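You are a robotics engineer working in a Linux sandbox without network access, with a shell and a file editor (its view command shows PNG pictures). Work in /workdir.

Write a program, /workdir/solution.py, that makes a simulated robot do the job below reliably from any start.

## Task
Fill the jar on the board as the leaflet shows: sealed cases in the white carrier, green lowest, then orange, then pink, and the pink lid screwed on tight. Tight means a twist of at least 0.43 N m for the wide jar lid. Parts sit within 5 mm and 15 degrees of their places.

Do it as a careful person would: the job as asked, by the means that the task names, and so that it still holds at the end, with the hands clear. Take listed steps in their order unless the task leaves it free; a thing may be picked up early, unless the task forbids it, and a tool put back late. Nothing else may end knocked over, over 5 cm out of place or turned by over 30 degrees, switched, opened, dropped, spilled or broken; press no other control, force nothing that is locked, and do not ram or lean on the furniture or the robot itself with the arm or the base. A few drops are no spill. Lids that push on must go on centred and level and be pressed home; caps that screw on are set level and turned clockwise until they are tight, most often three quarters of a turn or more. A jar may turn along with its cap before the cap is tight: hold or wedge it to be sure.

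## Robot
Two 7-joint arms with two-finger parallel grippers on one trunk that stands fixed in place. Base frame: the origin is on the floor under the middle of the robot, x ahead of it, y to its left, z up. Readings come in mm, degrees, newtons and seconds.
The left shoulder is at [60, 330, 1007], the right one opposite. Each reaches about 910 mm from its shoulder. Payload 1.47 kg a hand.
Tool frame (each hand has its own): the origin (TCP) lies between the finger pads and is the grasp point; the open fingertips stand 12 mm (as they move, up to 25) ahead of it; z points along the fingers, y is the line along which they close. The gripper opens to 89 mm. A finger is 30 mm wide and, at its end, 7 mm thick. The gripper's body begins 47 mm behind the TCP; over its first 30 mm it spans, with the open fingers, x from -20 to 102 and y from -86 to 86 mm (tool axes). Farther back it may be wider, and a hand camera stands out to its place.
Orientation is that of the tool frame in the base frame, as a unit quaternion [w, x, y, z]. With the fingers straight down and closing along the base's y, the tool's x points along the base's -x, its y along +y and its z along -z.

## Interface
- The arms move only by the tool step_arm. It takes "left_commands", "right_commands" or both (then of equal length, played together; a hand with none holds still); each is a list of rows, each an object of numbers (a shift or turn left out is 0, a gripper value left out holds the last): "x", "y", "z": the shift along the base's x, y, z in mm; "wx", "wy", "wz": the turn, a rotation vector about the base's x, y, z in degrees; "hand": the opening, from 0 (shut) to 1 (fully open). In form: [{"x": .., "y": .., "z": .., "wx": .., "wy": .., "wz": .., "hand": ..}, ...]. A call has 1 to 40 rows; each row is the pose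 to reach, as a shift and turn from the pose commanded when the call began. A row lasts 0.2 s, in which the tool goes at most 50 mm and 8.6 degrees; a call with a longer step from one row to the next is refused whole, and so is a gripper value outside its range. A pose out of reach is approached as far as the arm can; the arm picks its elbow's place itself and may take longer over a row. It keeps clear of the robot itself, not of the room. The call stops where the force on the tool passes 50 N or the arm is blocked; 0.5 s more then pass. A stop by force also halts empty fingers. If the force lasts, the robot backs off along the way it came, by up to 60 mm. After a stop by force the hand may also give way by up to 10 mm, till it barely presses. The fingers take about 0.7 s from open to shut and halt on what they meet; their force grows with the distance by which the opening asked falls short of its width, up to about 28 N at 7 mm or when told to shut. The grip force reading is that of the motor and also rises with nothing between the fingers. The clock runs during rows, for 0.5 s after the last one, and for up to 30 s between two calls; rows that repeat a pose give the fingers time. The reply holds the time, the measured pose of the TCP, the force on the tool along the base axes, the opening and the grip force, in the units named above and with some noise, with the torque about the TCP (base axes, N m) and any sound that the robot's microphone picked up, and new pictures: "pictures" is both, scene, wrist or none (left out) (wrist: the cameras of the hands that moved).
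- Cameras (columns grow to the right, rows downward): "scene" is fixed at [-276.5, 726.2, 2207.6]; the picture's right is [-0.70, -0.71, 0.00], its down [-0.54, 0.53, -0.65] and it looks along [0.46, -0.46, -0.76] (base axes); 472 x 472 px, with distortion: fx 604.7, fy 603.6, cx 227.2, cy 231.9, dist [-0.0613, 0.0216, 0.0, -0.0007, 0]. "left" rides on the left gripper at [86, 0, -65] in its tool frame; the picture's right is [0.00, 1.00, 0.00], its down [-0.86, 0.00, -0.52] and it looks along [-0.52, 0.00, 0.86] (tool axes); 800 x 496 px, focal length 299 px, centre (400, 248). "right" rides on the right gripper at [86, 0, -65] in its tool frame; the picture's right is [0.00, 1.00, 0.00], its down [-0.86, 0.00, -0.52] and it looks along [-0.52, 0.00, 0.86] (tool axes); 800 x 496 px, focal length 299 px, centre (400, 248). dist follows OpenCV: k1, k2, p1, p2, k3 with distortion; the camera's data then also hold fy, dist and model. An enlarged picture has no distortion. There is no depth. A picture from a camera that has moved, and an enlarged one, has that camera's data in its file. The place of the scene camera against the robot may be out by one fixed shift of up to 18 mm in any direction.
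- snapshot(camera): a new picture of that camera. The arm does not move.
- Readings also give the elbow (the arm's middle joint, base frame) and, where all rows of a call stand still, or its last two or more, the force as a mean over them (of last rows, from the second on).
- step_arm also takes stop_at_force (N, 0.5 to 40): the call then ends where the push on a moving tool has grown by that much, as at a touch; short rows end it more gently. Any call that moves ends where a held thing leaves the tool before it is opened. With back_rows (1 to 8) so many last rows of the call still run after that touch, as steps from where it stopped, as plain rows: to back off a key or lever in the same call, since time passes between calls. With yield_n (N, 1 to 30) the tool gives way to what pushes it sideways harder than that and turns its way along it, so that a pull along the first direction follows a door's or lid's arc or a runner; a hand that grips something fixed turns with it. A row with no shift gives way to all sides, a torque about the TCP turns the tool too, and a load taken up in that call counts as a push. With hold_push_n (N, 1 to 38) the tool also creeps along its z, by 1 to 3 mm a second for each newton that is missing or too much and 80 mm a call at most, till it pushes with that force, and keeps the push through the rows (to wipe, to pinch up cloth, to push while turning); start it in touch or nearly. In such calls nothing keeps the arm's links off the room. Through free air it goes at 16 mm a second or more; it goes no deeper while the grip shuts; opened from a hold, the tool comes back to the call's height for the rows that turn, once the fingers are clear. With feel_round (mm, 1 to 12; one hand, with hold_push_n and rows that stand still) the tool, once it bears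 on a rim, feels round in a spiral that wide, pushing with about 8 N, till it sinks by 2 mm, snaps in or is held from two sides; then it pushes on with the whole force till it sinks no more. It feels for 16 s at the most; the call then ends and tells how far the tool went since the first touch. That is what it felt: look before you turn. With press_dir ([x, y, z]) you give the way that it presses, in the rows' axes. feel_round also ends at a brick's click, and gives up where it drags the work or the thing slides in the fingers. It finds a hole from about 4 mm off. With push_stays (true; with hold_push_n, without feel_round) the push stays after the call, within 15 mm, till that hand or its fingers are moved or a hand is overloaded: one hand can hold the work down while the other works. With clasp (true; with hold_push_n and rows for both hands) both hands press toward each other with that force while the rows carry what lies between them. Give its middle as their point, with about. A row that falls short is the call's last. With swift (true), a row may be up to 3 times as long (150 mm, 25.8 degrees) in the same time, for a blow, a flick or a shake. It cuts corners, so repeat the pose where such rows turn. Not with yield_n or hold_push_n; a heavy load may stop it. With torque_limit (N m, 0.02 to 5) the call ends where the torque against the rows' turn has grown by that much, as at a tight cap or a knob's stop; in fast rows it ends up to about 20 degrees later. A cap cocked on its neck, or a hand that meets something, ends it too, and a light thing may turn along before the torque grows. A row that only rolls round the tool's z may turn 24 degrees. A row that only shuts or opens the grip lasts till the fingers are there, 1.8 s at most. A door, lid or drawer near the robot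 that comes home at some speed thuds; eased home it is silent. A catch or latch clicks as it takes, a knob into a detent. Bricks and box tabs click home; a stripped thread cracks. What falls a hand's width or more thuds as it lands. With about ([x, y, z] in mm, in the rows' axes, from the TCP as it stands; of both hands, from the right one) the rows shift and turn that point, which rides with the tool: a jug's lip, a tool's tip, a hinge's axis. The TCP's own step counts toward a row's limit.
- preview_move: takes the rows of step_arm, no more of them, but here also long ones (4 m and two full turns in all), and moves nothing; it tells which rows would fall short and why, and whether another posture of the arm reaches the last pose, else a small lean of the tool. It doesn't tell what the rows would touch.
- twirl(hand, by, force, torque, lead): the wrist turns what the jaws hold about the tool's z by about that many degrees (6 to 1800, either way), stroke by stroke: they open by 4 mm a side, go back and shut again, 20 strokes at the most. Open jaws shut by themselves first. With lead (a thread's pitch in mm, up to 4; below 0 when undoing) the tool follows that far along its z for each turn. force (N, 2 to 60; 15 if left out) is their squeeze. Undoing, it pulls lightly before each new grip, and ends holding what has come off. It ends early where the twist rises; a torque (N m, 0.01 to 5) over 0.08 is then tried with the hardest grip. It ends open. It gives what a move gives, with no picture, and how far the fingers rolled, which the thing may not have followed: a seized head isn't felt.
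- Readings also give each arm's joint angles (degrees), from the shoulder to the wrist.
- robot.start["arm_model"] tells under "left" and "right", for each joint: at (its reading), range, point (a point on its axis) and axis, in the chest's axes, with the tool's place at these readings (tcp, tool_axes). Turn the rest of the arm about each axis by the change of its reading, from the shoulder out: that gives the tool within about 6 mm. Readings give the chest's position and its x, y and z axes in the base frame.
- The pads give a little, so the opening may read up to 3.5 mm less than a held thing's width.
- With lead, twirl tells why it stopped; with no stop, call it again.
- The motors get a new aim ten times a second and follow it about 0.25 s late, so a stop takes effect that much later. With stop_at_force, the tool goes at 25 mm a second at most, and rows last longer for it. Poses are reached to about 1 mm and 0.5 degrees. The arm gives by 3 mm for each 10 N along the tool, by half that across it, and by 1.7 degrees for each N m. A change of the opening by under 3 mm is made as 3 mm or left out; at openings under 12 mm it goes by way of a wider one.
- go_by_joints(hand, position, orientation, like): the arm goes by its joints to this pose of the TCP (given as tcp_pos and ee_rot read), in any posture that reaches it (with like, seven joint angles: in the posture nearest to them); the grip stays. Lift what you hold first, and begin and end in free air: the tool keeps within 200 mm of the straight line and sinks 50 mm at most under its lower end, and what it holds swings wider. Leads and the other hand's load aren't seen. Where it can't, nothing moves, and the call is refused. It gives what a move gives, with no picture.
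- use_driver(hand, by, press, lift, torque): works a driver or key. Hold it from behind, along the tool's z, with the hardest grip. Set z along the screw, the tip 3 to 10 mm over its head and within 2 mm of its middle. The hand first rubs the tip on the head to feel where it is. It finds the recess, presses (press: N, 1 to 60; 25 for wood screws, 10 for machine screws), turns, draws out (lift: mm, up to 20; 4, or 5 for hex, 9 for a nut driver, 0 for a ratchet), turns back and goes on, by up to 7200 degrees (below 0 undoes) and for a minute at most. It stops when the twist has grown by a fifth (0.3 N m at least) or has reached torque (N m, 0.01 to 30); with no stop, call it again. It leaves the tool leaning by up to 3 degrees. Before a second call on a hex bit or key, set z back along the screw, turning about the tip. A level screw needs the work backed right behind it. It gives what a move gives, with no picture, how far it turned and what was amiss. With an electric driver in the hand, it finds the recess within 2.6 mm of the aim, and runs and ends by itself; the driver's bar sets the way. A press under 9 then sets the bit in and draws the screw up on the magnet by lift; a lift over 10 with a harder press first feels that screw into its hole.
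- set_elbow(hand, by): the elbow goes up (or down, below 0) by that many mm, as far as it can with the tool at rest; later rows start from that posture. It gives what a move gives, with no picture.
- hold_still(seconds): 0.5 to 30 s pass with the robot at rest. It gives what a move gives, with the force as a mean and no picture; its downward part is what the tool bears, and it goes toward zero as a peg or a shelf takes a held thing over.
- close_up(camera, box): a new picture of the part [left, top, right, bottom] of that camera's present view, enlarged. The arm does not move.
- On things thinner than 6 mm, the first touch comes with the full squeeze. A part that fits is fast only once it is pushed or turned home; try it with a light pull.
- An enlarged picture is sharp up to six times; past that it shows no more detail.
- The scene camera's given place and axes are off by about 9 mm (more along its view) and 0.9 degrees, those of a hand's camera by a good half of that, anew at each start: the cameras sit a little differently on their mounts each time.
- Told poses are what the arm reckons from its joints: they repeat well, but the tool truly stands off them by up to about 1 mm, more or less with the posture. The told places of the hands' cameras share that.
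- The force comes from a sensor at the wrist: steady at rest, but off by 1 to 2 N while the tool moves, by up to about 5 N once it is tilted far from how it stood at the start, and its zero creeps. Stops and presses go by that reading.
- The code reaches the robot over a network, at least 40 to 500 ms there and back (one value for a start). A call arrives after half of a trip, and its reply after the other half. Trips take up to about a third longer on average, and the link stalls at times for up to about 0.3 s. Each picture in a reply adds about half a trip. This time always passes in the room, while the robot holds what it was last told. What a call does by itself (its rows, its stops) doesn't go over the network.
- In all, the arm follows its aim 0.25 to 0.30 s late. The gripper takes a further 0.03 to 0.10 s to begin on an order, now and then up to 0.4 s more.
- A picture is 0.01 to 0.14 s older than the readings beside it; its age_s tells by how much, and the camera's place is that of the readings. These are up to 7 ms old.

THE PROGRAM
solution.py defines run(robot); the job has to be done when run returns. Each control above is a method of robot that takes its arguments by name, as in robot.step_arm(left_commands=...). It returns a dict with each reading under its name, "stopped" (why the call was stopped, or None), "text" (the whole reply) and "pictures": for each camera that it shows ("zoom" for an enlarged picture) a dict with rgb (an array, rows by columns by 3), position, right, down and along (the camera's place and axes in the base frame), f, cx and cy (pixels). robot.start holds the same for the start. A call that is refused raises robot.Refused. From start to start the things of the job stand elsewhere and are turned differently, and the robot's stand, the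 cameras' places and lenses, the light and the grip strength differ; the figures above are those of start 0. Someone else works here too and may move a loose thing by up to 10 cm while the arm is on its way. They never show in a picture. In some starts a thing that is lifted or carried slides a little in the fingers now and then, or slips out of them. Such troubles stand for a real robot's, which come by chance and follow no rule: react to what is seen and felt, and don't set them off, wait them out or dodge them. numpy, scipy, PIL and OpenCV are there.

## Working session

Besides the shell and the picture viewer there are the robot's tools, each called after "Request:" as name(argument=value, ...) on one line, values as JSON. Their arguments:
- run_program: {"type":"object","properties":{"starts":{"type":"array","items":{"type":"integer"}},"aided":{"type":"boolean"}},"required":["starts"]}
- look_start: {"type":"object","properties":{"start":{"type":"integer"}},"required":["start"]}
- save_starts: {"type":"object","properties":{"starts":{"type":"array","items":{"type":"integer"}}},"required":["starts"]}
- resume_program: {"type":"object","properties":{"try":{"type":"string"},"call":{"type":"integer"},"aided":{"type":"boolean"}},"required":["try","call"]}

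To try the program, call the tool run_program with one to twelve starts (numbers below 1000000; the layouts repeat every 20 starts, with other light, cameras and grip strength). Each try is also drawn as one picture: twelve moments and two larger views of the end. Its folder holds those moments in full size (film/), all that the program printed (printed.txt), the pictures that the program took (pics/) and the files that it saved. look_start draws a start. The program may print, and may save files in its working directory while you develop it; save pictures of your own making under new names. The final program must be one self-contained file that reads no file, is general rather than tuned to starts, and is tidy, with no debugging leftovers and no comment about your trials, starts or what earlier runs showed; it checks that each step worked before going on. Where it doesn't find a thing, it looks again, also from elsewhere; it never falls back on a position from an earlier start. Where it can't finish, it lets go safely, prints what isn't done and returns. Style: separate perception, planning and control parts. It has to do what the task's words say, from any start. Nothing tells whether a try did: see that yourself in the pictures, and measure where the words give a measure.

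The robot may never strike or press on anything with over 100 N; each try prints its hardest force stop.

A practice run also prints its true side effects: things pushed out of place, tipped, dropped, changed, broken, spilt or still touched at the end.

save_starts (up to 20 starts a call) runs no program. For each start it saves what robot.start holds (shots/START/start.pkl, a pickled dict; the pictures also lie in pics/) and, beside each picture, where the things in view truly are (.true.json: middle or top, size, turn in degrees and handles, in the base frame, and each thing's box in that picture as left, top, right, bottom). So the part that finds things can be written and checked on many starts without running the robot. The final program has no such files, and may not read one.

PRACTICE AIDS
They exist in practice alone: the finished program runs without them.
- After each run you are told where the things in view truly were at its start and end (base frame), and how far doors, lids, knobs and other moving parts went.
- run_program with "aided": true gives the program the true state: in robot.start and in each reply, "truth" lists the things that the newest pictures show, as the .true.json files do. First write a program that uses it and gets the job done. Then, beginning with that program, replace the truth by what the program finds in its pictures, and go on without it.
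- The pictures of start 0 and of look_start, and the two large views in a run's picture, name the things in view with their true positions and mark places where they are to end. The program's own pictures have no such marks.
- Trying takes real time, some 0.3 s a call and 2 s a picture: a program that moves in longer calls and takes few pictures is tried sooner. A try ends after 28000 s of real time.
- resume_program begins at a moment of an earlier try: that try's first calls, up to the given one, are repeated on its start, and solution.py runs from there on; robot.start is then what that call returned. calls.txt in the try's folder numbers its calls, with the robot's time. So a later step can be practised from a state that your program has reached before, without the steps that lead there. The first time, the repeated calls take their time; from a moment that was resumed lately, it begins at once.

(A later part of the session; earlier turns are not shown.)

```bash
cd /workdir; cat src/e_models.py src/f_find.py src/g_scene.py
```

```text
# =====================================================================================
# Perception: how the parts look
# =====================================================================================

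# Colour as (log red/green, log blue/green), less that of the board in the same light.
CHROMA = {"green": (-1.1, -0.3), "orange": (0.52, -0.72), "pink": (0.68, 0.6),
          "lid": (0.12, 0.35), "white": (-0.17, 0.27)}
TO_CHROMA = np.array([[1.0, -1.0, 0.0], [0.0, -1.0, 1.0]])


def away_from(colour):
    """The change of log colour at the edge of a thing of this colour, whatever the shade."""
    return -unit(np.array(CHROMA[colour]) @ TO_CHROMA)


def silhouette(solid, view, pose, spacing, contrast):
    pixels = view.project(pose.apply(solid.corners))
    ring = cv2.convexHull(pixels.astype(np.float32), returnPoints=False)[:, 0]
    ring = np.r_[ring, ring[:1]]
    run = np.r_[0, np.cumsum(np.linalg.norm(np.diff(pixels[ring], axis=0), axis=1))]
    middle = solid.corners.mean(0)
    count = int(np.clip(run[-1] / (spacing * view.scale(pose.apply(middle))), 4, 200))
    at = (np.arange(count) + 0.5) * run[-1] / count
    k = np.clip(np.searchsorted(run, at) - 1, 0, len(ring) - 2)
    a, b = solid.corners[ring[k]], solid.corners[ring[k + 1]]
    points = a + (b - a) * ((at - run[k]) / (run[k + 1] - run[k] + 1e-9))[:, None]
    return Outline(points, unit(b - a), unit(points - middle), np.ones((count, 1)) * contrast)


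def polygon(corners, count, contrast=ANY):
    """The sides of a flat polygon, short of its corners."""
    corners = np.asarray(corners, float)
    return joined(line(a + 0.15 * (b - a), b - 0.15 * (b - a), count, unit((a + b) / 2 - corners.mean(0)), contrast)
                  for a, b in zip(corners, np.roll(corners, 1, axis=0)))


@dataclass
class Model:
    """The look of a part: (solid, spacing, contrast) bodies and (outline, facing) marks on them."""
    bodies: list
    marks: list = field(default_factory=list)
    faint: float = 0.04
    load: list = field(default_factory=list)  # poses of the cases that it carries

    def fit(self, views, pose, freedom, reaches=(2.5, 1.8, 1.2, 0.8)):
        blur = 1.0 / views[0].scale(pose.p)
        return fit_outline(views, self.outline, pose, freedom, reaches, self.faint, max(0.4, 0.65 * blur))

    def outline(self, view, pose):
        """The edges that the view should show."""
        eye = pose.local(view.camera.p)
        pieces = [silhouette(solid, view, pose, spacing, contrast) for solid, spacing, contrast in self.bodies]
        pieces += [mark[(unit(eye - mark.points) * facing).sum(1) > 0.25] for mark, facing in self.marks]
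        outline = joined(pieces)
        if len(self.bodies) > 1:
            for solid, _, _ in self.bodies:
                outline = outline[~solid.hides(outline.points, eye, -0.3)]
        return outline[view.behind((CASE_BODY, pose * case) for case in self.load).sees(pose.apply(outline.points))]


SEAL_TOP = np.array([[5.9, -5.1, 9.1], [15.5, -5.1, 9.1], [15.5, 5.1, 9.1], [5.9, 5.1, 9.1]])
SEAL_SIDE = np.array([[17.2, -5.1, -5.8], [17.2, -5.1, 6.7], [17.2, 5.1, 6.7], [17.2, 5.1, -5.8]])


def case_model(colour):
    off_seal = unit(-away_from(colour) - 0.6 * BRIGHTER)
    return Model([(CASE_BODY, 2.0, away_from(colour))],
                 [(polygon(SEAL_TOP, 5, off_seal), UP), (polygon(SEAL_SIDE, 3, off_seal), heading(0))], faint=0.06)


OFF_WHITE = unit(away_from("white") - 0.35 * BRIGHTER)
CARRIER_MODEL = Model(
    [(CARRIER_DISC, 5.0, OFF_WHITE), (CARRIER_POST, 4.0, ANY), (CARRIER_KNOB, 2.0, ANY)]
    + [(pin, 4.0, OFF_WHITE) for pin in CARRIER_PINS],
    [(polygon(CARRIER_POST.corners[3:], 5), UP)], faint=0.025)
LID_MODEL = Model([(LID_CAP, 4.0, away_from("lid"))])
MODELS = {"carrier": CARRIER_MODEL, "lid": LID_MODEL, **{colour: case_model(colour) for colour in LAYERS}}

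BOARD_EDGES = polygon([[BOARD_X[i], BOARD_Y[j], 0] for i, j in ((0, 0), (1, 0), (1, 1), (0, 1))], 24,
                      unit([0.4, 0.4, -0.8]))
JAR_MODEL = Model([(JAR_FOOT, 5.0, away_from("white"))] + [(chock, 3.0, BRIGHTER) for chock in CHOCKS])


def jar_outline(view, pose):
    """Foot, chocks and those stretches of the rim that the thread does not cross."""
    eye = unit(pose.local(view.camera.p)[:2])
    outer = circle(JAR_MOUTH + 2, JAR_HEIGHT, 90, away_from("white"))
    inner = circle(JAR_MOUTH, JAR_HEIGHT, 90, -away_from("white"))
    rim = outer[outer.outward[:, :2] @ eye < -0.1] + inner[inner.outward[:, :2] @ eye > 0.7]
    return Model(JAR_MODEL.bodies, [(rim, UP)]).outline(view, pose)
# =====================================================================================
# Perception: finding the parts
# =====================================================================================


def hidden(view, points):
    """Which points lie outside the picture or behind the hand."""
    flat = points.reshape(-1, 3)
    out = ~view.shows(view.project(flat))
    for solid, where in view.screens:
        pixels = view.project(where.apply(solid.corners))
        mask = np.zeros(view.rgb.shape[:2], np.uint8)
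        cv2.fillConvexPoly(mask, cv2.convexHull(np.clip(pixels, -1e4, 1e4).astype(np.int32)), 1)
        out |= sample(cv2.dilate(mask, np.ones((5, 5))), view.project(flat)) > 0
    return out.reshape(points.shape[:-1])


def sweep(views, outline, z, xs, ys):
    """How well a flat outline at height z matches the pictures at each place of a grid."""
    step = xs[1] - xs[0]
    cells = np.round(outline.points[:, :2] / step).astype(int)
    pad = np.abs(cells).max(0)
    gx, gy = (np.arange(-p, len(a) + p) * step + a[0] for a, p in zip((xs, ys), pad))
    plane = grid(gx, gy, [z]).reshape(len(gx), len(gy), 3)
    normals = outline.tangents[:, 1::-1] * [1, -1]
    normals = normals * np.sign((normals * outline.outward[:, :2]).sum(1))[:, None]
    score = np.zeros((len(xs), len(ys)), np.float32)
    for view in views:
        top = cv2.GaussianBlur(sample(view.log, view.project(plane)), (0, 0), 0.8)
        seen = ndimage.binary_erosion(~hidden(view, plane), iterations=2)
        slopes = np.concatenate(np.gradient(top, axis=(0, 1)), axis=2) * seen[..., None]
        for (i, j), normal, contrast in zip(cells + pad, normals, outline.contrast):
            direction = np.outer(normal, contrast).ravel().astype(np.float32)
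            score += np.tanh(slopes[i:i + len(xs), j:j + len(ys)] @ direction / 0.025)
    return score / (len(cells) * len(views))


def peaks(score, xs, ys, count, apart):
    size = int(apart / (xs[1] - xs[0]))
    spots = np.argwhere(score == ndimage.maximum_filter(score, size))
    spots = sorted(spots, key=lambda ij: -score[tuple(ij)])[:count]
    return [(score[i, j], xs[i], ys[j]) for i, j in spots]


def find_board(views, heights=np.arange(737.0, 790.0, 8.0)):
    """The board's frame, from its edges, the chocks and the jar's foot."""
    chocks = joined(polygon(chock.corners[[1, 3, 7, 5]], 3, BRIGHTER) for chock in CHOCKS)
    pattern = BOARD_EDGES + chocks + polygon(JAR_FOOT.corners[8:], 3, away_from("white"))
    xs, ys = np.arange(300.0, 850.0, 4.0), np.arange(-300.0, 300.0, 4.0)
    _, x, y, z = max(peaks(sweep(views, pattern, z, xs, ys), xs, ys, 1, 40)[0] + (z,) for z in heights)
    return fit_outline(views, lambda view, pose: BOARD_EDGES + JAR_MODEL.outline(view, pose),
                       Pose([x, y, z]), [10, 10, 10, 0, 0, 3], [8, 6, 4, 3, 2], tolerance=1.2)


def fit_jar(views, pose, freedom=(3, 3, 2, 0, 0, 1)):
    return fit_outline(views, jar_outline, pose, freedom, [3, 2, 1.2, 0.8], faint=0.03, tolerance=0.5)


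def chroma(view):
    return view.log @ TO_CHROMA.T.astype(np.float32) - view.board_chroma.astype(np.float32)


def board_chroma(view, board):
    """The colour of the bare board as this camera sees it."""
    points = board.apply(grid(np.arange(*BOARD_X, 6.0), np.arange(*BOARD_Y, 6.0), [0]))
    return np.median(sample(view.log, view.project(points[~hidden(view, points)])), axis=0) @ TO_CHROMA.T


def colour_mask(view, colour):
    u, v = np.moveaxis(cv2.GaussianBlur(chroma(view), (0, 0), 0.7), 2, 0)
    tint = u + 0.4 * v  # the same in warm and in cool light
    return {"green": tint < -0.5,
            "orange": (u > 0.27) & (v < 0.1 - 0.6 * u) & (u > -0.4 * v),
            "pink": (tint > 0.5) & (v > 0.15),
            "lid": (tint > 0.13) & (tint < 0.45) & (v > 0.1 + 0.3 * u)}[colour]


def blobs(view, colour, z, areas):
    """Convex hulls of the patches of a colour whose size (mm², at height z) lies within `areas`."""
    size = max(1, int(1.5 * view.scale(view.on_level(view.size / 2, z)))) | 1
    mask = cv2.morphologyEx(colour_mask(view, colour).astype(np.uint8), cv2.MORPH_OPEN, np.ones((size, size)))
    mask = cv2.morphologyEx(mask, cv2.MORPH_CLOSE, np.ones((size + 2, size + 2)))
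    found = []
    for contour in cv2.findContours(mask, cv2.RETR_EXTERNAL, cv2.CHAIN_APPROX_SIMPLE)[0]:
        hull = cv2.convexHull(contour)[:, 0].astype(float)
        middle = view.on_level((hull.min(0) + hull.max(0)) / 2, z)
        slant = view.camera.local(middle)[2] / np.linalg.norm(middle - view.camera.p)
        if areas[0] < cv2.contourArea(hull.astype(np.float32)) * slant / view.scale(middle) ** 2 < areas[1]:
            found.append((hull, middle))
    return found


def leanings(tilts):
    """Turns that lean the z axis by each of the tilts, toward all sides."""
    return np.array([turn(tilt * heading(side)) for tilt in tilts
                     for side in np.linspace(0, 360, max(1, round(26 * np.sin(np.radians(tilt)))), endpoint=False)])


CASE_TURNS = np.array([lean @ turn([0, 0, yaw]) for lean in leanings([0, 13, 26, 40, 90, 154, 167, 180])
                       for yaw in range(0, 360, 10)])
LID_TURNS = leanings([0, 6, 12, 18])


def match_hull(view, hull, middle, solid, turns):
    """For each turn of a solid, where it best fills a patch's hull, and by how much (mm) it misses."""
    ray = unit(middle - view.camera.p)
    across = unit(np.cross(view.camera.R[:, 1], ray))
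    axes = np.c_[across, np.cross(ray, across), ray]
    ways = heading(np.arange(0, 360, 15.0))[:, :2]
    seen = view.rays(hull) @ axes
    reach = (seen[:, :2] / seen[:, 2:] @ ways.T).max(0) + 0.5 / view.f
    distance = np.linalg.norm(middle - view.camera.p)
    corners = (solid.corners @ turns.transpose(0, 2, 1) @ axes).astype(np.float32)
    model = (corners[..., :2] / (distance + corners[..., 2:]) @ ways.T.astype(np.float32)).max(1)
    design = np.concatenate([np.broadcast_to(ways, model.shape + (2,)), model[..., None]], axis=2)
    normal = design.transpose(0, 2, 1)
    answer = np.linalg.solve(normal @ design, (normal @ reach)[..., None])
    miss = np.sqrt((((design @ answer)[..., 0] - reach) ** 2).mean(1)) * distance
    answer = answer[..., 0]
    places = view.camera.p + np.c_[answer[:, :2], np.ones(len(turns))] @ axes.T * distance / answer[:, 2:]
    return places, miss


def seal_match(view, colour, places, turns):
    """For each pose of a case: paleness where its seals would be, less that beside them."""
    paleness = np.clip(1 - chroma(view) @ np.float32(CHROMA[colour]) / np.sum(np.square(CHROMA[colour])), 0, 1)
    score = np.zeros(len(turns))
    for corners, facing in ((SEAL_TOP, UP), (SEAL_SIDE, heading(0))):
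        middle = corners.mean(0)
        on = middle + 0.6 * (np.r_[corners, [middle]] - middle)
        beside = np.concatenate([middle + 0.3 * (corners - middle) + [0, side, 0] for side in (-8, 8)])
        values = sample(paleness, view.project(places[:, None] + np.r_[on, beside] @ turns.transpose(0, 2, 1)))
        shown = (unit(view.camera.p - places) * (turns @ facing)).sum(1)
        score += (values[:, :len(on)].mean(1) - values[:, len(on):].mean(1) - 0.25) * np.clip(2 * shown - 0.2, 0, 1)
    return score


def find_cases(view, colour, z, wanted, ledge, turns=CASE_TURNS):
    """The cases of a colour in one picture.

    `wanted` picks the patches by their place, and `ledge` tells where a case has something to lean on.
    """
    tilts = np.degrees(np.arccos(np.clip(turns[:, 2, 2], -1, 1)))
    found = []
    for hull, middle in blobs(view, colour, z, (450, 2300)):
        if not wanted(middle) or not view.shows(hull).all():
            continue
        places, miss = match_hull(view, hull, middle, CASE_BODY, turns)
        cost = miss - 1.5 * seal_match(view, colour, places, turns)
        fits = []
        for low, high in ((-1, 1), (1, 45), (1, 45), (45, 135), (135, 181)):
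            costs = np.where((tilts > low) & (tilts < high), cost, np.inf)
            best = np.argmin(costs)
            if np.isfinite(costs[best]):
                sway = 3 if high == 1 else 12
                fits.append(MODELS[colour].fit([view], Pose(places[best], turns[best]), (4, 4, 6, sway, sway, 10)))
                cost[(turns * turns[best]).sum((1, 2)) > 1 + 2 * np.cos(np.radians(12))] = np.inf

        def merit(fit):
            askew = abs(wrap(fit.pose.tilt, 90)) > 8
            return (fit.support + 0.35 * sealed(view, colour, fit.pose) - 0.05 * (fit.pose.tilt > 45)
                    - askew * (0.02 if ledge(fit.pose.p) else 0.15))

        found.append(max(fits, key=merit))
    return found


def sealed(view, colour, pose):
    return seal_match(view, colour, pose.p[None], pose.R[None])[0]


def edge_score(view, outline, pose, reach=1.0):
    """Share of an outline that has an edge of the picture close by."""
    pixels, normals = project_outline(view, pose, outline)
    scale = view.scale(pose.p)
    strength = find_edges(view, pixels, normals, outline.contrast, max(reach * scale, 1.0), max(scale, 1.0))[1]
    return float(np.mean(view.shows(pixels) * strength / (strength + 0.04))) if len(outline) else 0.0


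def find_carrier(views, model, z, xs, ys, wanted):
    """The upright carrier, by its disc and then its pins and post."""
    disc = circle(50.5, 0, 48, OFF_WHITE)
    disc_model = Model(model.bodies[:1])
    fits = [Fit(Pose(), 0.0)]
    spots = [(x, y) for _, x, y in peaks(sweep(views, disc, z + 3, xs, ys), xs, ys, 8, 40) if wanted([x, y, z])]
    for x, y in spots[:3]:
        place = fit_outline(views, disc_model.outline, Pose([x, y, z]), [4, 4, 4, 0, 0, 0], [4, 3, 2],
                            faint=0.04, tolerance=1.0).pose.p
        pose = max((Pose.level(place, yaw) for yaw in range(0, 120, 3)),
                   key=lambda at: sum(edge_score(view, model.outline(view, at), at) for view in views))
        fits.append(model.fit(views, pose, (4, 4, 3, 0, 0, 5)))
    return max(fits, key=lambda fit: fit.support)


def find_lid(view, z, wanted):
    """The lid, lying on or near the height z."""
    fits = [Fit(Pose(), 0.0)]
    for hull, middle in blobs(view, "lid", z + LID_SKIRT, (5000, 18000)):
        if wanted(middle):
            places, miss = match_hull(view, hull, middle - LID_SKIRT * UP, LID_CAP, LID_TURNS)
            best = np.argmin(miss)
            for pose in (Pose(places[best], LID_TURNS[best]), Pose(middle - LID_SKIRT * UP)):
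                fits.append(LID_MODEL.fit([view], pose, (10, 10, 8, 6, 6, 0), (8, 5, 3, 2, 1.2, 0.8)))
    return max(fits, key=lambda fit: fit.support)


def find_carrier_in_jar(view, model):
    """The carrier on the jar's floor; the view is one in the board's frame."""
    return max((model.fit([view], CARRIER_SEATS[0] * Pose.level([0, 0, 0], yaw), (4, 4, 0.7, 0, 0, 5),
                          (6, 4, 2.5, 1.8, 1.2, 0.8)) for yaw in range(-60, 60, 10)), key=lambda fit: fit.support)


def find_lid_on_jar(view):
    """The lid on the jar's neck; the view is one in the board's frame."""
    return max((LID_MODEL.fit([view], Pose(LID_LOOSE * UP), (spread, spread, 5, spread + 1, spread + 1, 0), reaches)
                for spread, reaches in ((3, (5, 3, 2, 1.2, 0.8)), (10, (16, 10, 6, 4, 2, 1.2, 0.8)))),
               key=lambda fit: fit.support)


def cover(view, colour, pose):
    """The share of a case's top, if it had this pose, that has the colour in the picture."""
    top = pose.apply(grid(span(12, 2), span(12, 2), [CASE_HEIGHT / 2]))
    pixels = view.project(top[view.sees(top)])
    return sample(colour_mask(view, colour).astype(np.float32), pixels).mean() if len(pixels) else 0.0


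def find_seated(view, colour, seat):
    """The case on or near a seat of the carrier."""
    starts = [Pose.level([0, 0, 0], yaw) for yaw in span(30, 10)] + [Pose([-1.5, y, 0]) for y in (-5, 5)]
    return max((MODELS[colour].fit([view], seat * start, (3, 3, 1, 3, 3, 6), (4, 2.5, 1.8, 1.2, 0.8))
                for start in starts), key=lambda fit: fit.support)
# =====================================================================================
# Perception: what lies where
# =====================================================================================

SURE = 0.4  # the support from which a fit is believed
# How far off its place, in mm and degrees, a part may be: by the task, as measured, and once set right.
ALLOWED, SEATED, SET_RIGHT = (5.0, 15.0), (4.2, 12.5), (3.0, 9.0)
UPRIGHT_TURNS = CASE_TURNS[CASE_TURNS[:, 2, 2] > 0.5]


@dataclass(eq=False)
class Thing:
    kind: str  # "carrier", "lid" or the colour of a case
    pose: Pose

    @property
    def name(self):
        return self.kind + " case" * (self.kind in LAYERS)

    @property
    def part(self):
        return PARTS[self.kind]

    @property
    def middle(self):
        return self.pose.apply(self.part.middle * UP)

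    @property
    def solids(self):
        return [(solid, self.pose) for solid in self.part.solids]


class Scene:
    """The board, the things that lie about and those that are in and on the jar."""

    def __init__(self):
        self.board = None
        self.loose = []
        self.carrier = None  # while it is in the jar
        self.lid = None      # while it is on the jar
        self.packed = {}     # (layer, bay) -> fit of the case, in the carrier's frame
        self.margin = 35.0   # how far off the board things are looked for

    def missing(self, kind):
        """How many things of a kind have yet to go into the jar or onto it."""
        if kind in LAYERS:
            return len(BAYS) - sum(LAYERS[layer] == kind for layer, _ in self.packed)
        return int(getattr(self, kind) is None)

    def full(self):
        return not any(map(self.missing, LAYERS))

    def lying(self, kind):
        return [thing for thing in self.loose if thing.kind == kind]

    def forget(self, thing):
        self.loose = [other for other in self.loose if other is not thing]

    def model(self, kind):
        if kind == "carrier":
            return replace(CARRIER_MODEL, load=[fit.pose for fit in self.packed.values()])
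        return MODELS[kind]

    def seat(self, layer, bay):
        return self.carrier.pose * case_seat(layer, bay)

    def carrier_seat(self, pose):
        """That place of the carrier in the jar which is nearest to a pose."""
        return min((self.board * seat for seat in CARRIER_SEATS), key=lambda seat: abs(wrap(seat.yaw - pose.yaw)))

    def crooked(self, limits, shift=Pose()):
        """The places, as (layer, bay), whose cases are not seen to be this near to their seats."""
        return [place for place, fit in self.packed.items()
                if fit.support < SURE or not (shift * fit.pose).near(case_seat(*place), *limits)]

    def off_centre(self):
        """Whether the carrier stands so far off its place that it or a case in it comes near the limits."""
        shift = self.carrier_seat(self.carrier.pose).inverse() * self.carrier.pose
        return not shift.near(Pose(), 2.5, 5) or (not shift.near(Pose(), 0.8, 2) and bool(self.crooked(SEATED, shift)))

    def off_board(self, points):
        """How far points lie outside the board's edges, seen from above."""
        local = self.board.local(points)[..., :2]
        return np.maximum([BOARD_X[0], BOARD_Y[0]] - local, local - [BOARD_X[1], BOARD_Y[1]]).max(-1)

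    def rested(self, thing, eye):
        """The pose slid along the line of sight till the thing lies on the board or the table."""
        pose = thing.pose.levelled() if thing.pose.tilt < (5 if thing.kind == "lid" else 12) else thing.pose
        ray = (pose.p - eye) / (pose.p - eye)[2]
        for _ in range(2):
            points = pose.apply(thing.part.solids[0].corners)
            on_board = self.off_board(points) < (-6 if pose.tilt > 1 else -0.3 * thing.part.radius)
            pose = pose.shifted(ray * (self.board.p[2] - BOARD_THICKNESS * ~on_board - points[:, 2]).max())
        return pose

    def spot(self, view, kind, within):
        """Fits of the loose things of a kind that a picture shows no farther off than `within`."""
        z, eye = self.board.p[2], view.camera.p

        def wanted(point):
            point = np.asarray(point)
            ring = point + 0.5 * PARTS[kind].radius * heading(np.arange(0, 360, 45.0))
            return (self.off_board(point) < self.margin and np.linalg.norm((point - eye)[:2]) < within
                    and not JAR_BODY.hides(self.board.local([point]), self.board.local(eye), 0)[0]
                    and not hidden(view, ring).any())

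        if kind == "carrier":
            xs, ys = (np.arange(low - self.margin, high + self.margin, 3.0) + origin
                      for (low, high), origin in zip((BOARD_X, BOARD_Y), self.board.p))
            return [find_carrier([view], self.model(kind), z, xs, ys, wanted)]
        if kind == "lid":
            return [find_lid(view, z, wanted)]
        close = view.scale(view.on_level(view.size / 2, z)) > 1.05
        return find_cases(view, kind, z + CASE_HEIGHT / 2, wanted, lambda point: -4 < self.off_board(point) < 25,
                          CASE_TURNS if close else UPRIGHT_TURNS)

    def update(self, view, within=np.inf, kinds=PARTS):
        """Take in a picture: what it shows replaces what was known of the same things."""
        for kind in filter(self.missing, kinds):
            fits = sorted(self.spot(view, kind, within), key=lambda fit: -fit.support)
            seen = [Thing(kind, fit.pose) for fit in fits if fit.support > SURE]
            for thing in seen:
                thing.pose = self.rested(thing, view.camera.p)
            unseen = [old for old in self.lying(kind)
                      if all(np.linalg.norm(old.pose.p - new.pose.p) > old.part.radius for new in seen)]
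            self.loose = [thing for thing in self.loose if thing.kind != kind] + (seen + unseen)[:self.missing(kind)]

    def read_bays(self, view, carrier, layer):
        """Take in which bays of the carrier hold a case of this layer, and how each lies."""
        colour = LAYERS[layer]
        view = view.behind(carrier.solids).within(carrier.pose)
        seats = {bay: case_seat(layer, bay) for bay in BAYS if cover(view, colour, case_seat(layer, bay)) > 0.2}
        self.packed = {place: fit for place, fit in self.packed.items() if place[0] != layer}
        for bay, seat in seats.items():
            neighbours = [(CASE_BODY, other) for other in seats.values() if other is not seat]
            self.packed[layer, bay] = find_seated(view.behind(neighbours), colour, seat)

    def read_jar(self, view, layer):
        """Take in what is on the jar, or else what is in it."""
        view_of_jar = view.within(self.board)
        if self.full():
            fit = find_lid_on_jar(view_of_jar)
            self.lid = Thing("lid", self.board * fit.pose) if fit.support > 0.35 else None
        if self.lid is None:
            fit = find_carrier_in_jar(view_of_jar, self.model("carrier"))
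            self.carrier = Thing("carrier", self.board * fit.pose) if fit.support > 0.35 else None
            if self.carrier:
                self.read_bays(view, self.carrier, layer)
```

```bash
cd /workdir; cat src/h_reach.py src/i_plan.py src/j_control.py
```

```text
# =====================================================================================
# Planning: what an arm can reach
# =====================================================================================


class Chain:
    """The kinematics of one arm, with its elbow kept up."""

    SEED = np.array([30.0, 0, 0, 110, 0, 60, 0])
    SPARE = np.array([6.0, 6, 6, 6, 6, 6, 12])  # kept from the joints' limits

    def __init__(self, model, chest):
        self.at = np.array(model["at"], float)
        self.range = np.array(model["range"], float)
        self.points = chest.apply(model["point"])
        self.axes = unit(model["axis"]) @ chest.R.T
        self.tool = chest * Pose(model["tcp"], Rotation.from_matrix(np.transpose(model["tool_axes"])).as_matrix())
        self.shoulder = self.points[1]
        self.stretch = np.linalg.norm(np.diff(self.points[[1, 3, 5]], axis=0), axis=1).sum() - 12
        self.wrist = self.tool.local(self.points[5])

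    def forward(self, joints):
        """The tool's pose, and a point on each joint's axis and that axis."""
        frame, points, axes = Pose(), [], []
        for point, axis, R in zip(self.points, self.axes, turn(self.axes * (joints - self.at)[:, None])):
            points.append(frame.apply(point))
            axes.append(frame.R @ axis)
            frame = frame * Pose(point - R @ point, R)
        return frame * self.tool, np.array(points), np.array(axes)

    def solve(self, pose):
        """Joint angles that reach a pose with something to spare, or None."""
        shoulder = pose.local(self.shoulder)
        nearest = np.hypot(np.hypot(*shoulder[:2]) - np.hypot(*self.wrist[:2]), shoulder[2] - self.wrist[2])
        if nearest > self.stretch:
            return None
        joints = self.SEED.copy()
        for _ in range(30):
            tool, points, axes = self.forward(joints)
            step = tool.step_to(pose)
            error = np.r_[step[:3] / 300, np.radians(step[3:]), -np.radians(joints[2])]
            if np.abs(error).max() < 3e-4:
                joints[6] = wrap(joints[6])
                inside = np.all((joints > self.range[:, 0] + self.SPARE) & (joints < self.range[:, 1] - self.SPARE))
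                return joints if inside and np.linalg.norm(points[5] - self.shoulder) < self.stretch else None
            jacobian = np.vstack([np.cross(axes, tool.p - points).T / 300, axes.T, np.eye(7)[2]])
            change = np.linalg.solve(jacobian.T @ jacobian + 1e-4 * np.eye(7), jacobian.T @ error)
            joints += np.degrees(change) * min(1.0, 0.4 / np.abs(change[:6]).max())
        return None

    def leaned_in(self, pose, pivot, most):
        """The pose, leaned about a pivot toward the shoulder no more than is needed to reach it, or None."""
        axis = unit(np.cross(UP, self.shoulder - pivot))
        for lean in np.arange(0, most + 1, 2.0):
            R = turn(lean * axis)
            leaned = Pose(pivot + R @ (pose.p - pivot), R @ pose.R)
            if self.solve(leaned) is not None:
                return leaned
        return None
# =====================================================================================
# Planning: grips and moves
# =====================================================================================

SIDES = {"left": 1, "right": -1}
STAND_OFF = 30.0      # from where the fingers go straight at a thing
HOVER = 165.0         # height of the TCP over the board in travel
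RELEASE = 76.0        # lowest height of the TCP over a bay: below it the fingers' links meet the jar's rim
GRIP_INSET = 4.0      # the fingers hold a case this far behind its middle, to pass the carrier's pins

# The fittings of the workplace, in the board's frame: leaflet stand, stock jar, tray and wall.
KEEP_OUT = [Solid(np.r_[grid((85, 300), (-550, -122), [-11]), grid((182, 300), (-550, -122), [257])]),
            spindle([(46, -11), (46, 122)], 16, (168, -58, 0)),
            box((88, 215), (268, 445), (-11, 7)),
            box((-600, 600), (-900, -540), (-11, 900))]


def grip_at(part, tip, camera_side, pitch=0.0):
    """The tool in a part's frame: fingertips at `tip`, pitched about the line along which they close."""
    R = turn([0, 0, camera_side + 180]) @ DOWN @ turn([0, pitch, 0])
    return Pose(tip, R).backed(fingertip(part.width))


def overhang(part, grip):
    """How far a held part reaches beyond the TCP."""
    return grip.local(part.wires)[:, 2].max()


def slant(tool):
    """The angle between the fingers and straight down."""
    return 180.0 - tool.tilt


# Grips with which a case can go into a bay, best first, and those that only serve to lay it better.
BAY_GRIPS = [grip_at(CASE, [-GRIP_INSET, 0, CASE_HEIGHT / 2 - depth], side, pitch)
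             for pitch in (0, 5, -5) for side in (0, 180) for depth in (10, 7)]
CASE_GRIPS = [grip_at(CASE, [0, 0, 0], side, pitch).backed(back)
              for back in (1, 4, 7) for side in range(0, 360, 90) for pitch in range(-180, 180, 15)]
CASE_SIDEWAYS = [turn(90 * heading(side)) for side in range(0, 360, 90)]
KNOB_GRIPS = {kind: [grip_at(PARTS[kind], height * UP, side) for side in range(0, 360, 15)]
              for kind, height in (("carrier", CARRIER_HEIGHT - 17), ("lid", LID_SKIRT + 7))}
# The tool with its nearly shut fingertips on the top of a case, to turn it where it can't be gripped.
PRESS_OPENING = 12.5
PRESSES = [Pose(CASE_HEIGHT / 2 * UP, turn([0, 0, side]) @ DOWN).backed(fingertip(PRESS_OPENING)) for side in (180, 0)]


@dataclass
class Move:
    """An arm takes a thing with a grip and brings it to a pose."""
    arm: str
    thing: Thing
    grip: Pose
    goal: Pose
    bay: int = None


@functools.lru_cache(maxsize=None)
def hand_wires(opening):
    return np.concatenate([solid.wires() for solid in finger_solids(opening)] + [solid.wires(10) for solid in HAND_BODY])


class Planner:
    def __init__(self, scene, chains):
        self.scene, self.chains = scene, chains
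        self.failed = []  # (arm, pose of the tool) that could not be reached in spite of the plan
        self.columns = [(spindle([(65, -400), (65, 60)], 12), Pose(chain.shoulder)) for chain in chains.values()]

    def clear(self, tools, points, margin, but=None):
        """Whether points that ride with the tool keep clear of everything in all these poses."""
        obstacles = [(solid, self.scene.board) for solid in [TABLE, BOARD_SLAB, JAR_BODY] + CHOCKS + KEEP_OUT]
        things = [thing for thing in self.scene.loose + [self.scene.lid] if thing and thing is not but]
        obstacles += self.columns + [pair for thing in things for pair in thing.solids]
        cloud = np.concatenate([tool.apply(points) for tool in tools])
        return not any(solid.touches(where.local(cloud), margin) for solid, where in obstacles)

    def raised(self, arm, tool, hang=0.0, most_lean=14):
        """The tool so high that what hangs this far below it passes over the jar, or None."""
        tool = tool.at_height(self.scene.board.p[2] + max(HOVER, JAR_HEIGHT + 18 + hang))
        return self.chains[arm].leaned_in(tool, tool.backed(-hang).p, most_lean)

    def hover(self, arm, part, grip, pose, most_lean=14):
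        """The upright tool over a part's pose, high enough to carry the part over the jar, or None."""
        tool = pose * grip
        upright = Pose(tool.backed(-fingertip(part.width)).p, Pose(R=tool.R @ DOWN).levelled().R @ DOWN)
        return self.raised(arm, upright, overhang(part, grip), most_lean)

    def reaches(self, arm, tool, hover):
        """Whether the arm reaches both poses without unwinding its wrist between them."""
        if hover is None:
            return False
        low, high = self.chains[arm].solve(tool), self.chains[arm].solve(hover)
        return low is not None and abs(low[6] - high[6]) < 90

    def has_room(self, thing, tool, margin):
        """Whether the open fingers can go straight at a thing till the tool has this pose."""
        return self.clear(tool.backed(STAND_OFF).way_to(tool, 3), hand_wires(thing.part.opening), margin, but=thing)

    def can_take(self, arm, thing, grip, pose, margin=2.5):
        """Whether the arm can take the thing from this pose with this grip, or leave it there."""
        tool = pose * grip
        if slant(tool) > 62 or any(name == arm and tool.near(other, 30, 20) for name, other in self.failed):
            return False
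        if not self.has_room(thing, tool, margin):
            return False
        hover = self.hover(arm, thing.part, grip, pose)
        points = np.r_[hand_wires(thing.part.opening), grip.local(thing.part.wires)]
        return (self.reaches(arm, tool, hover)
                and self.clear([hover] + hover.way_to(tool.backed(STAND_OFF), 5), points, margin, but=thing))

    def over_mouth(self, arm, part, grip, seat):
        """The tool when the part is just above the jar's rim, straight over its seat."""
        bottom = self.scene.board.p[2] + JAR_HEIGHT + 5
        above = seat.at_height(bottom - part.wires[:, 2].min())
        return self.chains[arm].leaned_in(above * grip, above.at_height(bottom).p, 6) or above * grip

    def in_bay(self, grip, seat):
        """The tool when it lets a case go: at its seat, or as near as the jar's mouth allows."""
        tool = seat.shifted(0.7 * UP) * grip
        return tool.at_height(max(tool.p[2], self.scene.board.p[2] + RELEASE))

    def can_fill(self, arm, grip, seat):
        return self.reaches(arm, self.in_bay(grip, seat), self.hover(arm, CASE, grip, seat, 10))

    def suits_bay(self, grip):
        """Whether a case that is held like this can go in without the fingers meeting the carrier."""
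        tip = grip.backed(-fingertip(CASE_WIDTH)).p
        return slant(grip) < 8 and abs(tip[0] + GRIP_INSET + 0.5) < 3 and tip[2] < CASE_HEIGHT / 2 - 3.5

    def packing(self, cases, poses, bays, arms, layer):
        """A move that takes one of the cases from its pose straight into one of the bays, or None."""
        fills = functools.lru_cache(None)(lambda arm, grip, bay: self.can_fill(arm, grip, self.scene.seat(layer, bay)))
        for grips, margin in ((BAY_GRIPS[:4], 5.0), (BAY_GRIPS, 2.5)):
            for arm, grip, (case, pose) in itertools.product(arms, grips, zip(cases, poses)):
                open_bays = [bay for bay in bays if fills(arm, grip, bay)]
                if open_bays and self.can_take(arm, case, grip, pose, margin):
                    return Move(arm, case, grip, self.scene.seat(layer, open_bays[0]), open_bays[0])
        return None

    def free_spots(self, thing):
        """Places on the board with room round them for the thing, those in front of the jar first."""
        room = thing.part.footprint + 12
        spots = grid(np.arange(BOARD_X[0] + room, BOARD_X[1] - room, 20), span(BOARD_Y[1] - room - 10, 20), [0])
        disc = grid(span(room, 6), span(room, 6), [6])
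        disc = disc[np.linalg.norm(disc[:, :2], axis=1) <= room]
        for spot in sorted(spots, key=lambda spot: np.linalg.norm(spot - [-140, 0, 0])):
            place = self.scene.board.apply(spot)
            if np.linalg.norm(spot) > JAR_RADIUS + 65 and self.clear([Pose(place)], disc, 3, but=thing):
                yield place

    def rests(self, arm, thing, grip, turns, spots=4):
        """Poses on free spots of the board in which the arm can leave the thing, turned by one of the turns."""
        for place in itertools.islice(self.free_spots(thing), spots):
            for R, yaw in itertools.product(turns, range(0, 360, 30)):
                pose = Pose(place, turn([0, 0, yaw]) @ R)
                pose = pose.shifted(-(thing.part.solids[0].corners @ R.T)[:, 2].min() * UP)
                if self.can_take(arm, thing, grip, pose):
                    yield pose

    def relaying(self, case, pose, bays, arms, layer):
        """A move that lays a case so that it can be packed, or on its side if it lies on its top, or None."""
        upturned = pose.tilt > 125
        turns = CASE_SIDEWAYS if upturned else [np.eye(3)]
        worst = {grip: max(slant(pose * grip), min(slant(Pose(R=R) * grip) for R in turns)) for grip in CASE_GRIPS}
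        for grip, arm in itertools.product(sorted(CASE_GRIPS, key=lambda grip: round(worst[grip] / 10)), arms):
            if worst[grip] < 62 and self.can_take(arm, case, grip, pose):
                onward = self.relaying if upturned else lambda *args: self.packing([args[0]], [args[1]], *args[2:])
                for rest in self.rests(arm, case, grip, turns):
                    if onward(case, rest, bays, arms, layer):
                        return Move(arm, case, grip, rest)
        return None

    def case_move(self, cases, layer, arms):
        bays = [bay for bay in BAYS if (layer, bay) not in self.scene.packed]
        move = self.packing(cases, [case.pose for case in cases], bays, arms, layer)
        for case in cases:
            move = move or self.relaying(case, case.pose, bays, arms, layer)
        return move

    def knob_grips(self, thing, arms):
        """Arms, grips on a thing's knob and leans allowed over the jar, the best first."""
        for most_lean, arm in itertools.product((0, 6), arms):
            homeward = unit((self.chains[arm].shoulder - thing.pose.p) * [1, 1, 0])
            for grip in sorted(KNOB_GRIPS[thing.kind], key=lambda grip: -(thing.pose * grip).R[:, 0] @ homeward):
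                yield arm, grip, most_lean

    def knob_move(self, thing, goals, arms):
        """A move that brings the loose carrier or lid to one of the goals at the jar, or None."""
        for arm, grip, most_lean in self.knob_grips(thing, arms):
            if self.can_take(arm, thing, grip, thing.pose, 4.0):
                for goal in sorted(goals, key=lambda goal: abs(wrap(goal.yaw - thing.pose.yaw))):
                    if self.reaches(arm, goal * grip, self.hover(arm, thing.part, grip, goal, most_lean)):
                        return Move(arm, thing, grip, goal)
        return None

    def holds(self, thing, arms):
        """Moves that take the carrier or the lid where it is at the jar, and leave it there."""
        for arm, grip, most_lean in self.knob_grips(thing, arms):
            if self.reaches(arm, thing.pose * grip, self.hover(arm, thing.part, grip, thing.pose, most_lean)):
                yield Move(arm, thing, grip, thing.pose)

    def unpacking(self, places, arms):
        """A move that stands the carrier on the board so that the cases in these places can be set right, or None."""
        for move in itertools.islice(self.holds(self.scene.carrier, arms), 12):
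            for rest in self.rests(move.arm, move.thing, move.grip, [np.eye(3)]):
                if all(self.pressing(move.thing, rest, place, arms) for place in places):
                    return replace(move, goal=rest)
        return None

    def pressing(self, carrier, pose, place, arms):
        """An arm, and the tool's poses over a crooked case, on it and when it has been set right; or None."""
        seat, lying = case_seat(*place), self.scene.packed[place].pose
        error = wrap(lying.yaw - seat.yaw)
        for arm, press in itertools.product(arms, PRESSES):
            start = pose * Pose.level(lying.at_height(seat.p[2]).p, seat.yaw + error / 2) * press
            end = pose * Pose.level(seat.p, seat.yaw - error / 2) * press
            hover = self.raised(arm, start, most_lean=0)
            if (self.reaches(arm, start, hover) and self.reaches(arm, end, hover)
                    and self.clear([start, end] + start.way_to(hover, 4), hand_wires(13), 3.0, but=carrier)):
                return arm, hover, start, end
        return None

    def route(self, arm, joints, goal, points):
        """Poses with their joint angles by which the arm gets to a goal through free air, or None."""
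        chain = self.chains[arm]
        start, end = chain.forward(joints)[0], chain.solve(goal)
        if end is None:
            return None

        def free(a, b):
            return self.clear([chain.forward(a + (b - a) * t)[0] for t in np.linspace(0, 1, 25)[1:-1]], points, 5.0)

        if free(joints, end):
            return [(goal, end)]
        for back, rise in ((60, 40), (120, 100), (200, 200)):
            middle = chain.solve(goal.shifted((start.p - goal.p) / 2 + [-back, 0, rise]))
            if middle is not None:
                for roll in ((joints[6] + end[6]) / 2, joints[6], end[6]):
                    via = np.r_[middle[:6], roll]
                    if free(joints, via) and free(via, end):
                        return [(chain.forward(via)[0], via), (goal, end)]
        return None
# =====================================================================================
# Control
# =====================================================================================


class Trouble(Exception):
    """A step did not go as planned; the message says how."""


class Blocked(Trouble):
    """An arm did not get to where it was sent."""


class Arm:
    """One arm with its gripper, its camera and what it holds."""

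    ROW_KEYS = ("x", "y", "z", "wx", "wy", "wz")

    def __init__(self, robot, name):
        self.robot, self.name = robot, name
        lens = robot.start["pictures"][name]
        self.lens = lens["f"], np.array([lens["cx"], lens["cy"]]), np.array(lens["rgb"].shape[1::-1])
        self.mount, self.finger_pictures = NOMINAL_MOUNT, []
        self.board_chroma = (0.25, -0.32)
        self.held = self.grip = None  # the thing in the fingers, and the tool's pose in its frame
        self.read(robot.start)
        self.aim = self.pose  # the pose last commanded, from which rows count

    def read(self, reply):
        w, x, y, z = reply[self.name + "_ee_rot"]
        self.pose = Pose(reply[self.name + "_tcp_pos"], Rotation.from_quat([x, y, z, w]).as_matrix())
        self.joints = np.array(reply[self.name + "_joint angles"], float)
        self.opening = float(reply[self.name + "_opening"])

    def command(self, control, goal, **arguments):
        """Make one call that should end at the goal; returns its reply."""
        try:
            reply = getattr(self.robot, control)(**arguments)
        except self.robot.Refused as refusal:
            raise Blocked(f"the {self.name} arm refused a move: {refusal}") from None
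        self.read(reply)
        self.aim = goal if goal and not reply["stopped"] and self.pose.near(goal, 3, 2) else self.pose
        if self.held:
            self.held.pose = self.pose * self.grip.inverse()
            if self.opening < self.held.part.width - 6:
                lost, self.held = self.held, None
                raise Trouble(f"the {lost.name} slipped out of the fingers")
        return reply

    def arrive(self, goal):
        if not self.pose.near(goal, 5, 3):
            raise Blocked(f"the {self.name} arm was stopped short of its goal")

    def swing(self, goal, joints):
        """Go by the joints through free air."""
        x, y, z, w = Rotation.from_matrix(goal.R).as_quat().tolist()
        self.command("go_by_joints", goal, hand=self.name, position=goal.p.tolist(), orientation=[w, x, y, z],
                     like=joints.tolist())
        self.arrive(goal)

    def rows(self, poses, stride):
        rows, here = [], self.aim
        for pose in poses:
            step = here.step_to(pose)
            count = int(max(np.linalg.norm(step[:3]) / stride, np.linalg.norm(step[3:]) / 6.0)) + 1
            rows += [dict(zip(self.ROW_KEYS, self.aim.step_to(at).tolist())) for at in here.way_to(pose, count)]
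            here = pose
        return {self.name + "_commands": rows}

    def glide(self, *poses):
        """Go straight from pose to pose."""
        goal = poses[-1]
        reply = self.command("step_arm", goal, **self.rows(poses, 28.0))
        if not reply["stopped"] and self.aim is not goal and self.pose.near(goal, 20, 8):
            self.command("step_arm", goal, **self.rows([goal], 28.0))
        self.arrive(goal)

    def feel(self, goal, force):
        """Go slowly toward a goal till something pushes back; returns how far short of it that was."""
        self.command("step_arm", goal, stop_at_force=force, **self.rows([goal], 5.0))
        return float(np.linalg.norm(self.pose.p - goal.p))

    def rub(self, goal, force):
        """Keep pressing along the fingers while going to a goal."""
        rows = self.rows([self.aim] * 5 + self.aim.way_to(goal, 8) + [goal], 5.0)
        self.command("step_arm", None, hold_push_n=force, **rows)

    def screw(self, angle, torque, lead):
        """Turn what is between the fingers clockwise; returns the twist at which it stopped, or zero."""
        reply = self.command("twirl", None, hand=self.name, by=angle, force=20, torque=torque,
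                             lead=float(np.copysign(lead, angle)))
        why = reply["stopped"] or ""
        reached = re.search(r"([\d.]+) N m", why)
        return torque if "torque asked" in why else float(reached[1]) if reached else 0.0

    def set_opening(self, opening):
        if abs(opening - self.opening) > 2:
            self.command("step_arm", self.aim, **{self.name + "_commands": [{"hand": opening / FULL_OPENING}]})

    def seize(self, thing, grip):
        self.set_opening(max(thing.part.width - 11, 0))
        if abs(self.opening - thing.part.width) > 3:
            self.set_opening(thing.part.opening)
            raise Trouble(f"the fingers did not close on the {thing.name}")
        self.held, self.grip = thing, grip

    def release(self, opening):
        thing, self.held = self.held, None
        self.set_opening(opening)
        return thing

    def view(self, picture):
        told = Pose(picture["position"], Rotation.from_matrix(np.c_[picture["right"], picture["down"],
                                                                     picture["along"]]).as_matrix())
        self.pose = told * NOMINAL_MOUNT.inverse()
        screens = [(solid, self.pose) for solid in finger_solids(self.opening)]
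        return View(picture, self.pose * self.mount, screens, self.board_chroma)

    def look(self):
        """The camera's whole view. With the fingers wide open, it also tells where the camera sits."""
        picture = self.robot.snapshot(camera=self.name)["pictures"][self.name]
        if self.opening > FULL_OPENING - 1.5 and len(self.finger_pictures) < 3:
            fit = measure_mount(self.finger_pictures + [picture])
            if fit.support > 0.6:
                self.mount = fit.pose
                self.finger_pictures.append(picture)
        return self.view(picture)

    def look_at(self, point, radius):
        """An enlarged view of a ball about a point."""
        focal, centre, size = self.lens
        q = (self.pose * self.mount).local(point)
        half = size / size[1] * np.clip(radius * focal * np.linalg.norm(q) / q[2] ** 2, size[1] / 12, size[1] / 2)
        middle = np.clip(centre + focal * q[:2] / q[2], half, size - half)
        reply = self.robot.close_up(camera=self.name, box=np.r_[middle - half, middle + half].tolist())
        return self.view(reply["pictures"]["zoom"])
```

```bash
cd /workdir; cat dev/debug.py build.sh; ls exp dev runs | head -120
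```

```text
# ---------------- development layer (not part of the final program) ----------------
import pickle as _pk, time as _time, os as _os, traceback as _tb
np.set_printoptions(suppress=True, precision=1, linewidth=200)
_LOG=[None]; _N=[0]; _T=[0.0]; _JOB=[None]
def _log(*a):
    if _LOG[0] is None: _LOG[0]=open('log.txt','w')
    print('[%3d %5.1f]'%(_N[0],_T[0]),*a,file=_LOG[0],flush=True)
def _ps(p): return '%s yaw %.1f tilt %.1f'%(p.p,p.yaw,p.tilt)
def _strip(r):
    r=dict(r)
    if r.get('pictures'): r['pictures']={k:{a:(b if a!='rgb' else cv2.imencode('.png',b)[1]) for a,b in p.items()} for k,p in r['pictures'].items()}
    return r
class _Proxy:
    def __init__(s,robot,start):
        s._r=robot; s.start=start; s.Refused=robot.Refused; s._f=open('replies.pkl','wb'); _pk.dump(('start',{},_strip(start)),s._f)
    def __getattr__(s,name):
        fn=getattr(s._r,name)
        def call(**kw):
            _N[0]+=1
            try: r=fn(**kw)
            except s.Refused as e:
                _log('REFUSED',name,e); _pk.dump((name,kw,str(e)),s._f); s._f.flush(); raise
            _T[0]=r.get('time_s',_T[0]) or _T[0]
            _pk.dump((name,kw,_strip(r)),s._f); s._f.flush()
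            return r
        return call
_cmd=Arm.command
def _command(self,control,goal,**kw):
    class R:
        Refused=self.robot.Refused
    box={}; rob=self.robot
    def f(**k): box['r']=getattr(rob,control)(**k); return box['r']
    r_=R(); setattr(r_,control,f); self.robot=r_
    try: return _cmd(self,control,goal,**kw)
    finally:
        self.robot=rob
        if 'r' in box:
            r=box['r']; n=self.name; t=r['text']
            extra=[l for l in t[t.index('chest axes'):].split('\n')[1:] if not l.startswith(('head pan','stopped in'))] if 'chest axes' in t else []
            e=goal.step_to(self.pose) if goal else np.zeros(6)
            _log(n[0],control[:4],'touch' if 'stop_at_force' in kw else '',self.pose.p,'err',e,'open',self.opening,'F',r[n+'_ft_force'],'T',r[n+'_ft_torque'],'j7 %.0f'%self.joints[6],(r['stopped'] or '')[:70],' '.join(extra).strip() if control!='twirl' else t[t.index('fingers rolled'):].replace('\n','; '))
Arm.command=_command
_view=Arm.view
def _v(self,picture):
    before=self.pose; v=_view(self,picture); _log('   view',self.name[0],'f %.0f'%v.f,'pose drift',before.step_to(self.pose)); return v
Arm.view=_v
_fit=Model.fit; _depth=[0]
def _f(self,views,pose,freedom,*a):
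    fit=_fit(self,views,pose,freedom,*a)
    if not _depth[0]: _log('   fit',[k for k,m in MODELS.items() if m.bodies is self.bodies],'sup %.2f'%fit.support,_ps(fit.pose),'moved',pose.step_to(fit.pose))
    return fit
Model.fit=_f
_spot=Scene.spot
def _s(self,view,kind,within):
    _depth[0]+=1
    try: fits=_spot(self,view,kind,within)
    finally: _depth[0]-=1
    for f in fits:
        if f.support>0: _log('   spot',kind,'sup %.2f'%f.support,_ps(f.pose),'rested',self.rested(Thing(kind,f.pose),view.camera.p).p,'seal %.2f'%sealed(view,kind,f.pose) if kind in LAYERS else '')
    return fits
Scene.spot=_s
_rb=Scene.read_bays
def _rbw(self,view,carrier,layer):
    _depth[0]+=1
    try: _rb(self,view,carrier,layer)
    finally: _depth[0]-=1
    vv=view.behind(carrier.solids).within(carrier.pose)
    _log('   BAYS',layer,'cover',' '.join('%.2f'%cover(vv,LAYERS[layer],case_seat(layer,b)) for b in BAYS),'|',' | '.join('%d: %.1f° %.1f %.1f z%.1f t%.1f s%.2f'%(b,(d:=case_seat(l,b).inverse()*f.pose).yaw,*d.p,d.tilt,f.support) for (l,b),f in self.packed.items() if l==layer))
Scene.read_bays=_rbw
_gj=Job.look_into_jar
def _gjw(self):
    _gj(self); s=self.scene
    if s.carrier and not s.lid: _log('   CARRIER',_ps(s.carrier_seat(s.carrier.pose).inverse()*s.carrier.pose),'off' if s.off_centre() else '')
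Job.look_into_jar=_gjw
def _wrapfit(name):
    fn=globals()[name]
    def g(*a,**k):
        _depth[0]+=1
        try: fit=fn(*a,**k)
        finally: _depth[0]-=1
        _log('  ',name,'sup %.2f'%fit.support,_ps(fit.pose if name!='measure_mount' else NOMINAL_MOUNT.inverse()*fit.pose)); return fit
    globals()[name]=g
for _n in('fit_jar','find_board','measure_mount','find_lid_on_jar','find_carrier_in_jar'): _wrapfit(_n)
def _wrapplan(name):
    fn=getattr(Planner,name)
    def g(self,*a):
        t=_time.time(); m=fn(self,*a)
        _log('   plan',name,'%.1fs'%(_time.time()-t),m and (m.arm,m.thing.kind,_ps(m.thing.pose),'grip',BAY_GRIPS.index(m.grip) if m.grip in BAY_GRIPS else 'slant %.0f'%slant(m.grip),'bay',m.bay,'goal',_ps(m.goal)))
        return m
    setattr(Planner,name,g)
for _n in('case_move','knob_move','unpacking'): _wrapplan(_n)
_print=print
def print(*a,**k):
    if 'file' not in k: _log('PRINT',*a); a=('[%d]'%_N[0],)+a
    _print(*a,**k)
def _dumpable(o):
    if isinstance(o,Pose): return ('Pose',o.p,o.R)
    if isinstance(o,Fit): return ('Fit',o.support,_dumpable(o.pose))
    if isinstance(o,Thing): return ('Thing',o.kind,_dumpable(o.pose))
    if isinstance(o,list): return [_dumpable(x) for x in o]
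    if isinstance(o,dict): return {k:_dumpable(x) for k,x in o.items()}
    return o
def _undump(o):
    if isinstance(o,tuple) and len(o)==3 and isinstance(o[0],str) and o[0]=='Pose': return Pose(o[1],o[2])
    if isinstance(o,tuple) and len(o)==3 and isinstance(o[0],str) and o[0]=='Thing': return Thing(o[1],_undump(o[2]))
    if isinstance(o,tuple) and len(o)==3 and isinstance(o[0],str) and o[0]=='Fit': return Fit(_undump(o[2]),o[1])
    if isinstance(o,list): return [_undump(x) for x in o]
    if isinstance(o,dict): return {k:_undump(x) for k,x in o.items()}
    return o
def _checkpoint(job):
    if job.scene.board is None: return
    st=dict(scene=_dumpable(vars(job.scene)),arm=job.arm.name,flags={k:getattr(job,k) for k in('layer','surveyed','tight','troubled')},start=_strip(job.arm.robot.start),
            arms={n:_dumpable({k:(v if k!='finger_pictures' else [0,0,0]) for k,v in vars(a).items() if k!='robot'}) for n,a in job.arms.items()})
    _os.makedirs('ck',exist_ok=True); _pk.dump(st,open('ck/%d.pkl'%_N[0],'wb'))
def _unstrip(r):
    r=dict(r)
    if r.get('pictures'): r['pictures']={k:{a:(b if a!='rgb' else cv2.imdecode(b,-1)) for a,b in p.items()} for k,p in r['pictures'].items()}
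    return r
def _restore(robot,path):
    st=_pk.load(open(path,'rb')); px=_Proxy(robot,_unstrip(st['start'])); job=Job(px)
    vars(job.scene).update(_undump(st['scene'])); vars(job).update(st['flags'])
    for n,a in st['arms'].items(): vars(job.arms[n]).update(_undump(a))
    job.arm=job.arms[st['arm']]; _N[0]=int(_os.path.basename(path)[:-4])
    return job
def _wrapstep(name):
    fn=getattr(Job,name)
    def g(self,*a,**k):
        _checkpoint(self); _log('=====',name,*[x for x in a if isinstance(x,(int,str))])
        try: return fn(self,*a,**k)
        except (ValueError,cv2.error): _log(_tb.format_exc()); raise
    g.__name__=name; setattr(Job,name,g)
for _n in list(TRIES)+['leave']: _wrapstep(_n)
_run=run
def run(robot):
    t0=_time.time()
    try:
        if 'RESUME' in globals(): RESUME(robot)
        else: _run(_Proxy(robot,robot.start))
    except Exception:
        _log(_tb.format_exc()); _print(_tb.format_exc()[-600:])
    _print('calls',_N[0],'robot s',_T[0],'real s %.0f'%(_time.time()-t0))
#!/bin/bash
# usage: build.sh [final | extra.py]
cd /workdir
python3 - "$@" <<'P'
import sys,glob
s='\n\n\n'.join(open(f).read().strip('\n') for f in sorted(glob.glob('src/*.py')))+'\n'
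if sys.argv[1:]!=['final']:
    s+=open('dev/debug.py').read()
    for f in sys.argv[1:]: s+='\n'+open(f).read()
open('solution.py','w').write(s); compile(s,'solution.py','exec'); print(len(s.splitlines()),'lines')
P
dev:
ba.pkl
ba.py
base.py
data.py
debug.py
drops.py
fake.py
kin.py
learn_fingers.py
lib.py
logs.py
mont.py
plantest.py
rect.py
redrop.py
see.py
sub.py

exp:
drop1.py
drop2.py
drop3.py
drop4.py
tw1.py
tw2.py
tw3.py
tw4.py

runs:
002_start1
003_start1
004_start1
005_start1
006_start1
007_start1
009_start11
009_start14
009_start25
009_start28
009_start3
009_start35
010_start43
010_start45
010_start48
010_start51
011_start43
011_start45
011_start48
011_start51
012_start43
012_start44
012_start47
012_start48
013_start43
014_start48
015_start100
015_start101
015_start102
015_start103
015_start104
015_start105
015_start106
015_start107
016_start107
017_start102
017_start104
017_start105
017_start106
017_start108
017_start109
018_start105
018_start106
018_start125
018_start126
018_start145
018_start146
019_start165
019_start166
019_start185
019_start186
019_start205
019_start206
019_start225
019_start226
019_start245
019_start246
```

```bash
cd /workdir; ./build.sh
```

```text
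1990 lines
```

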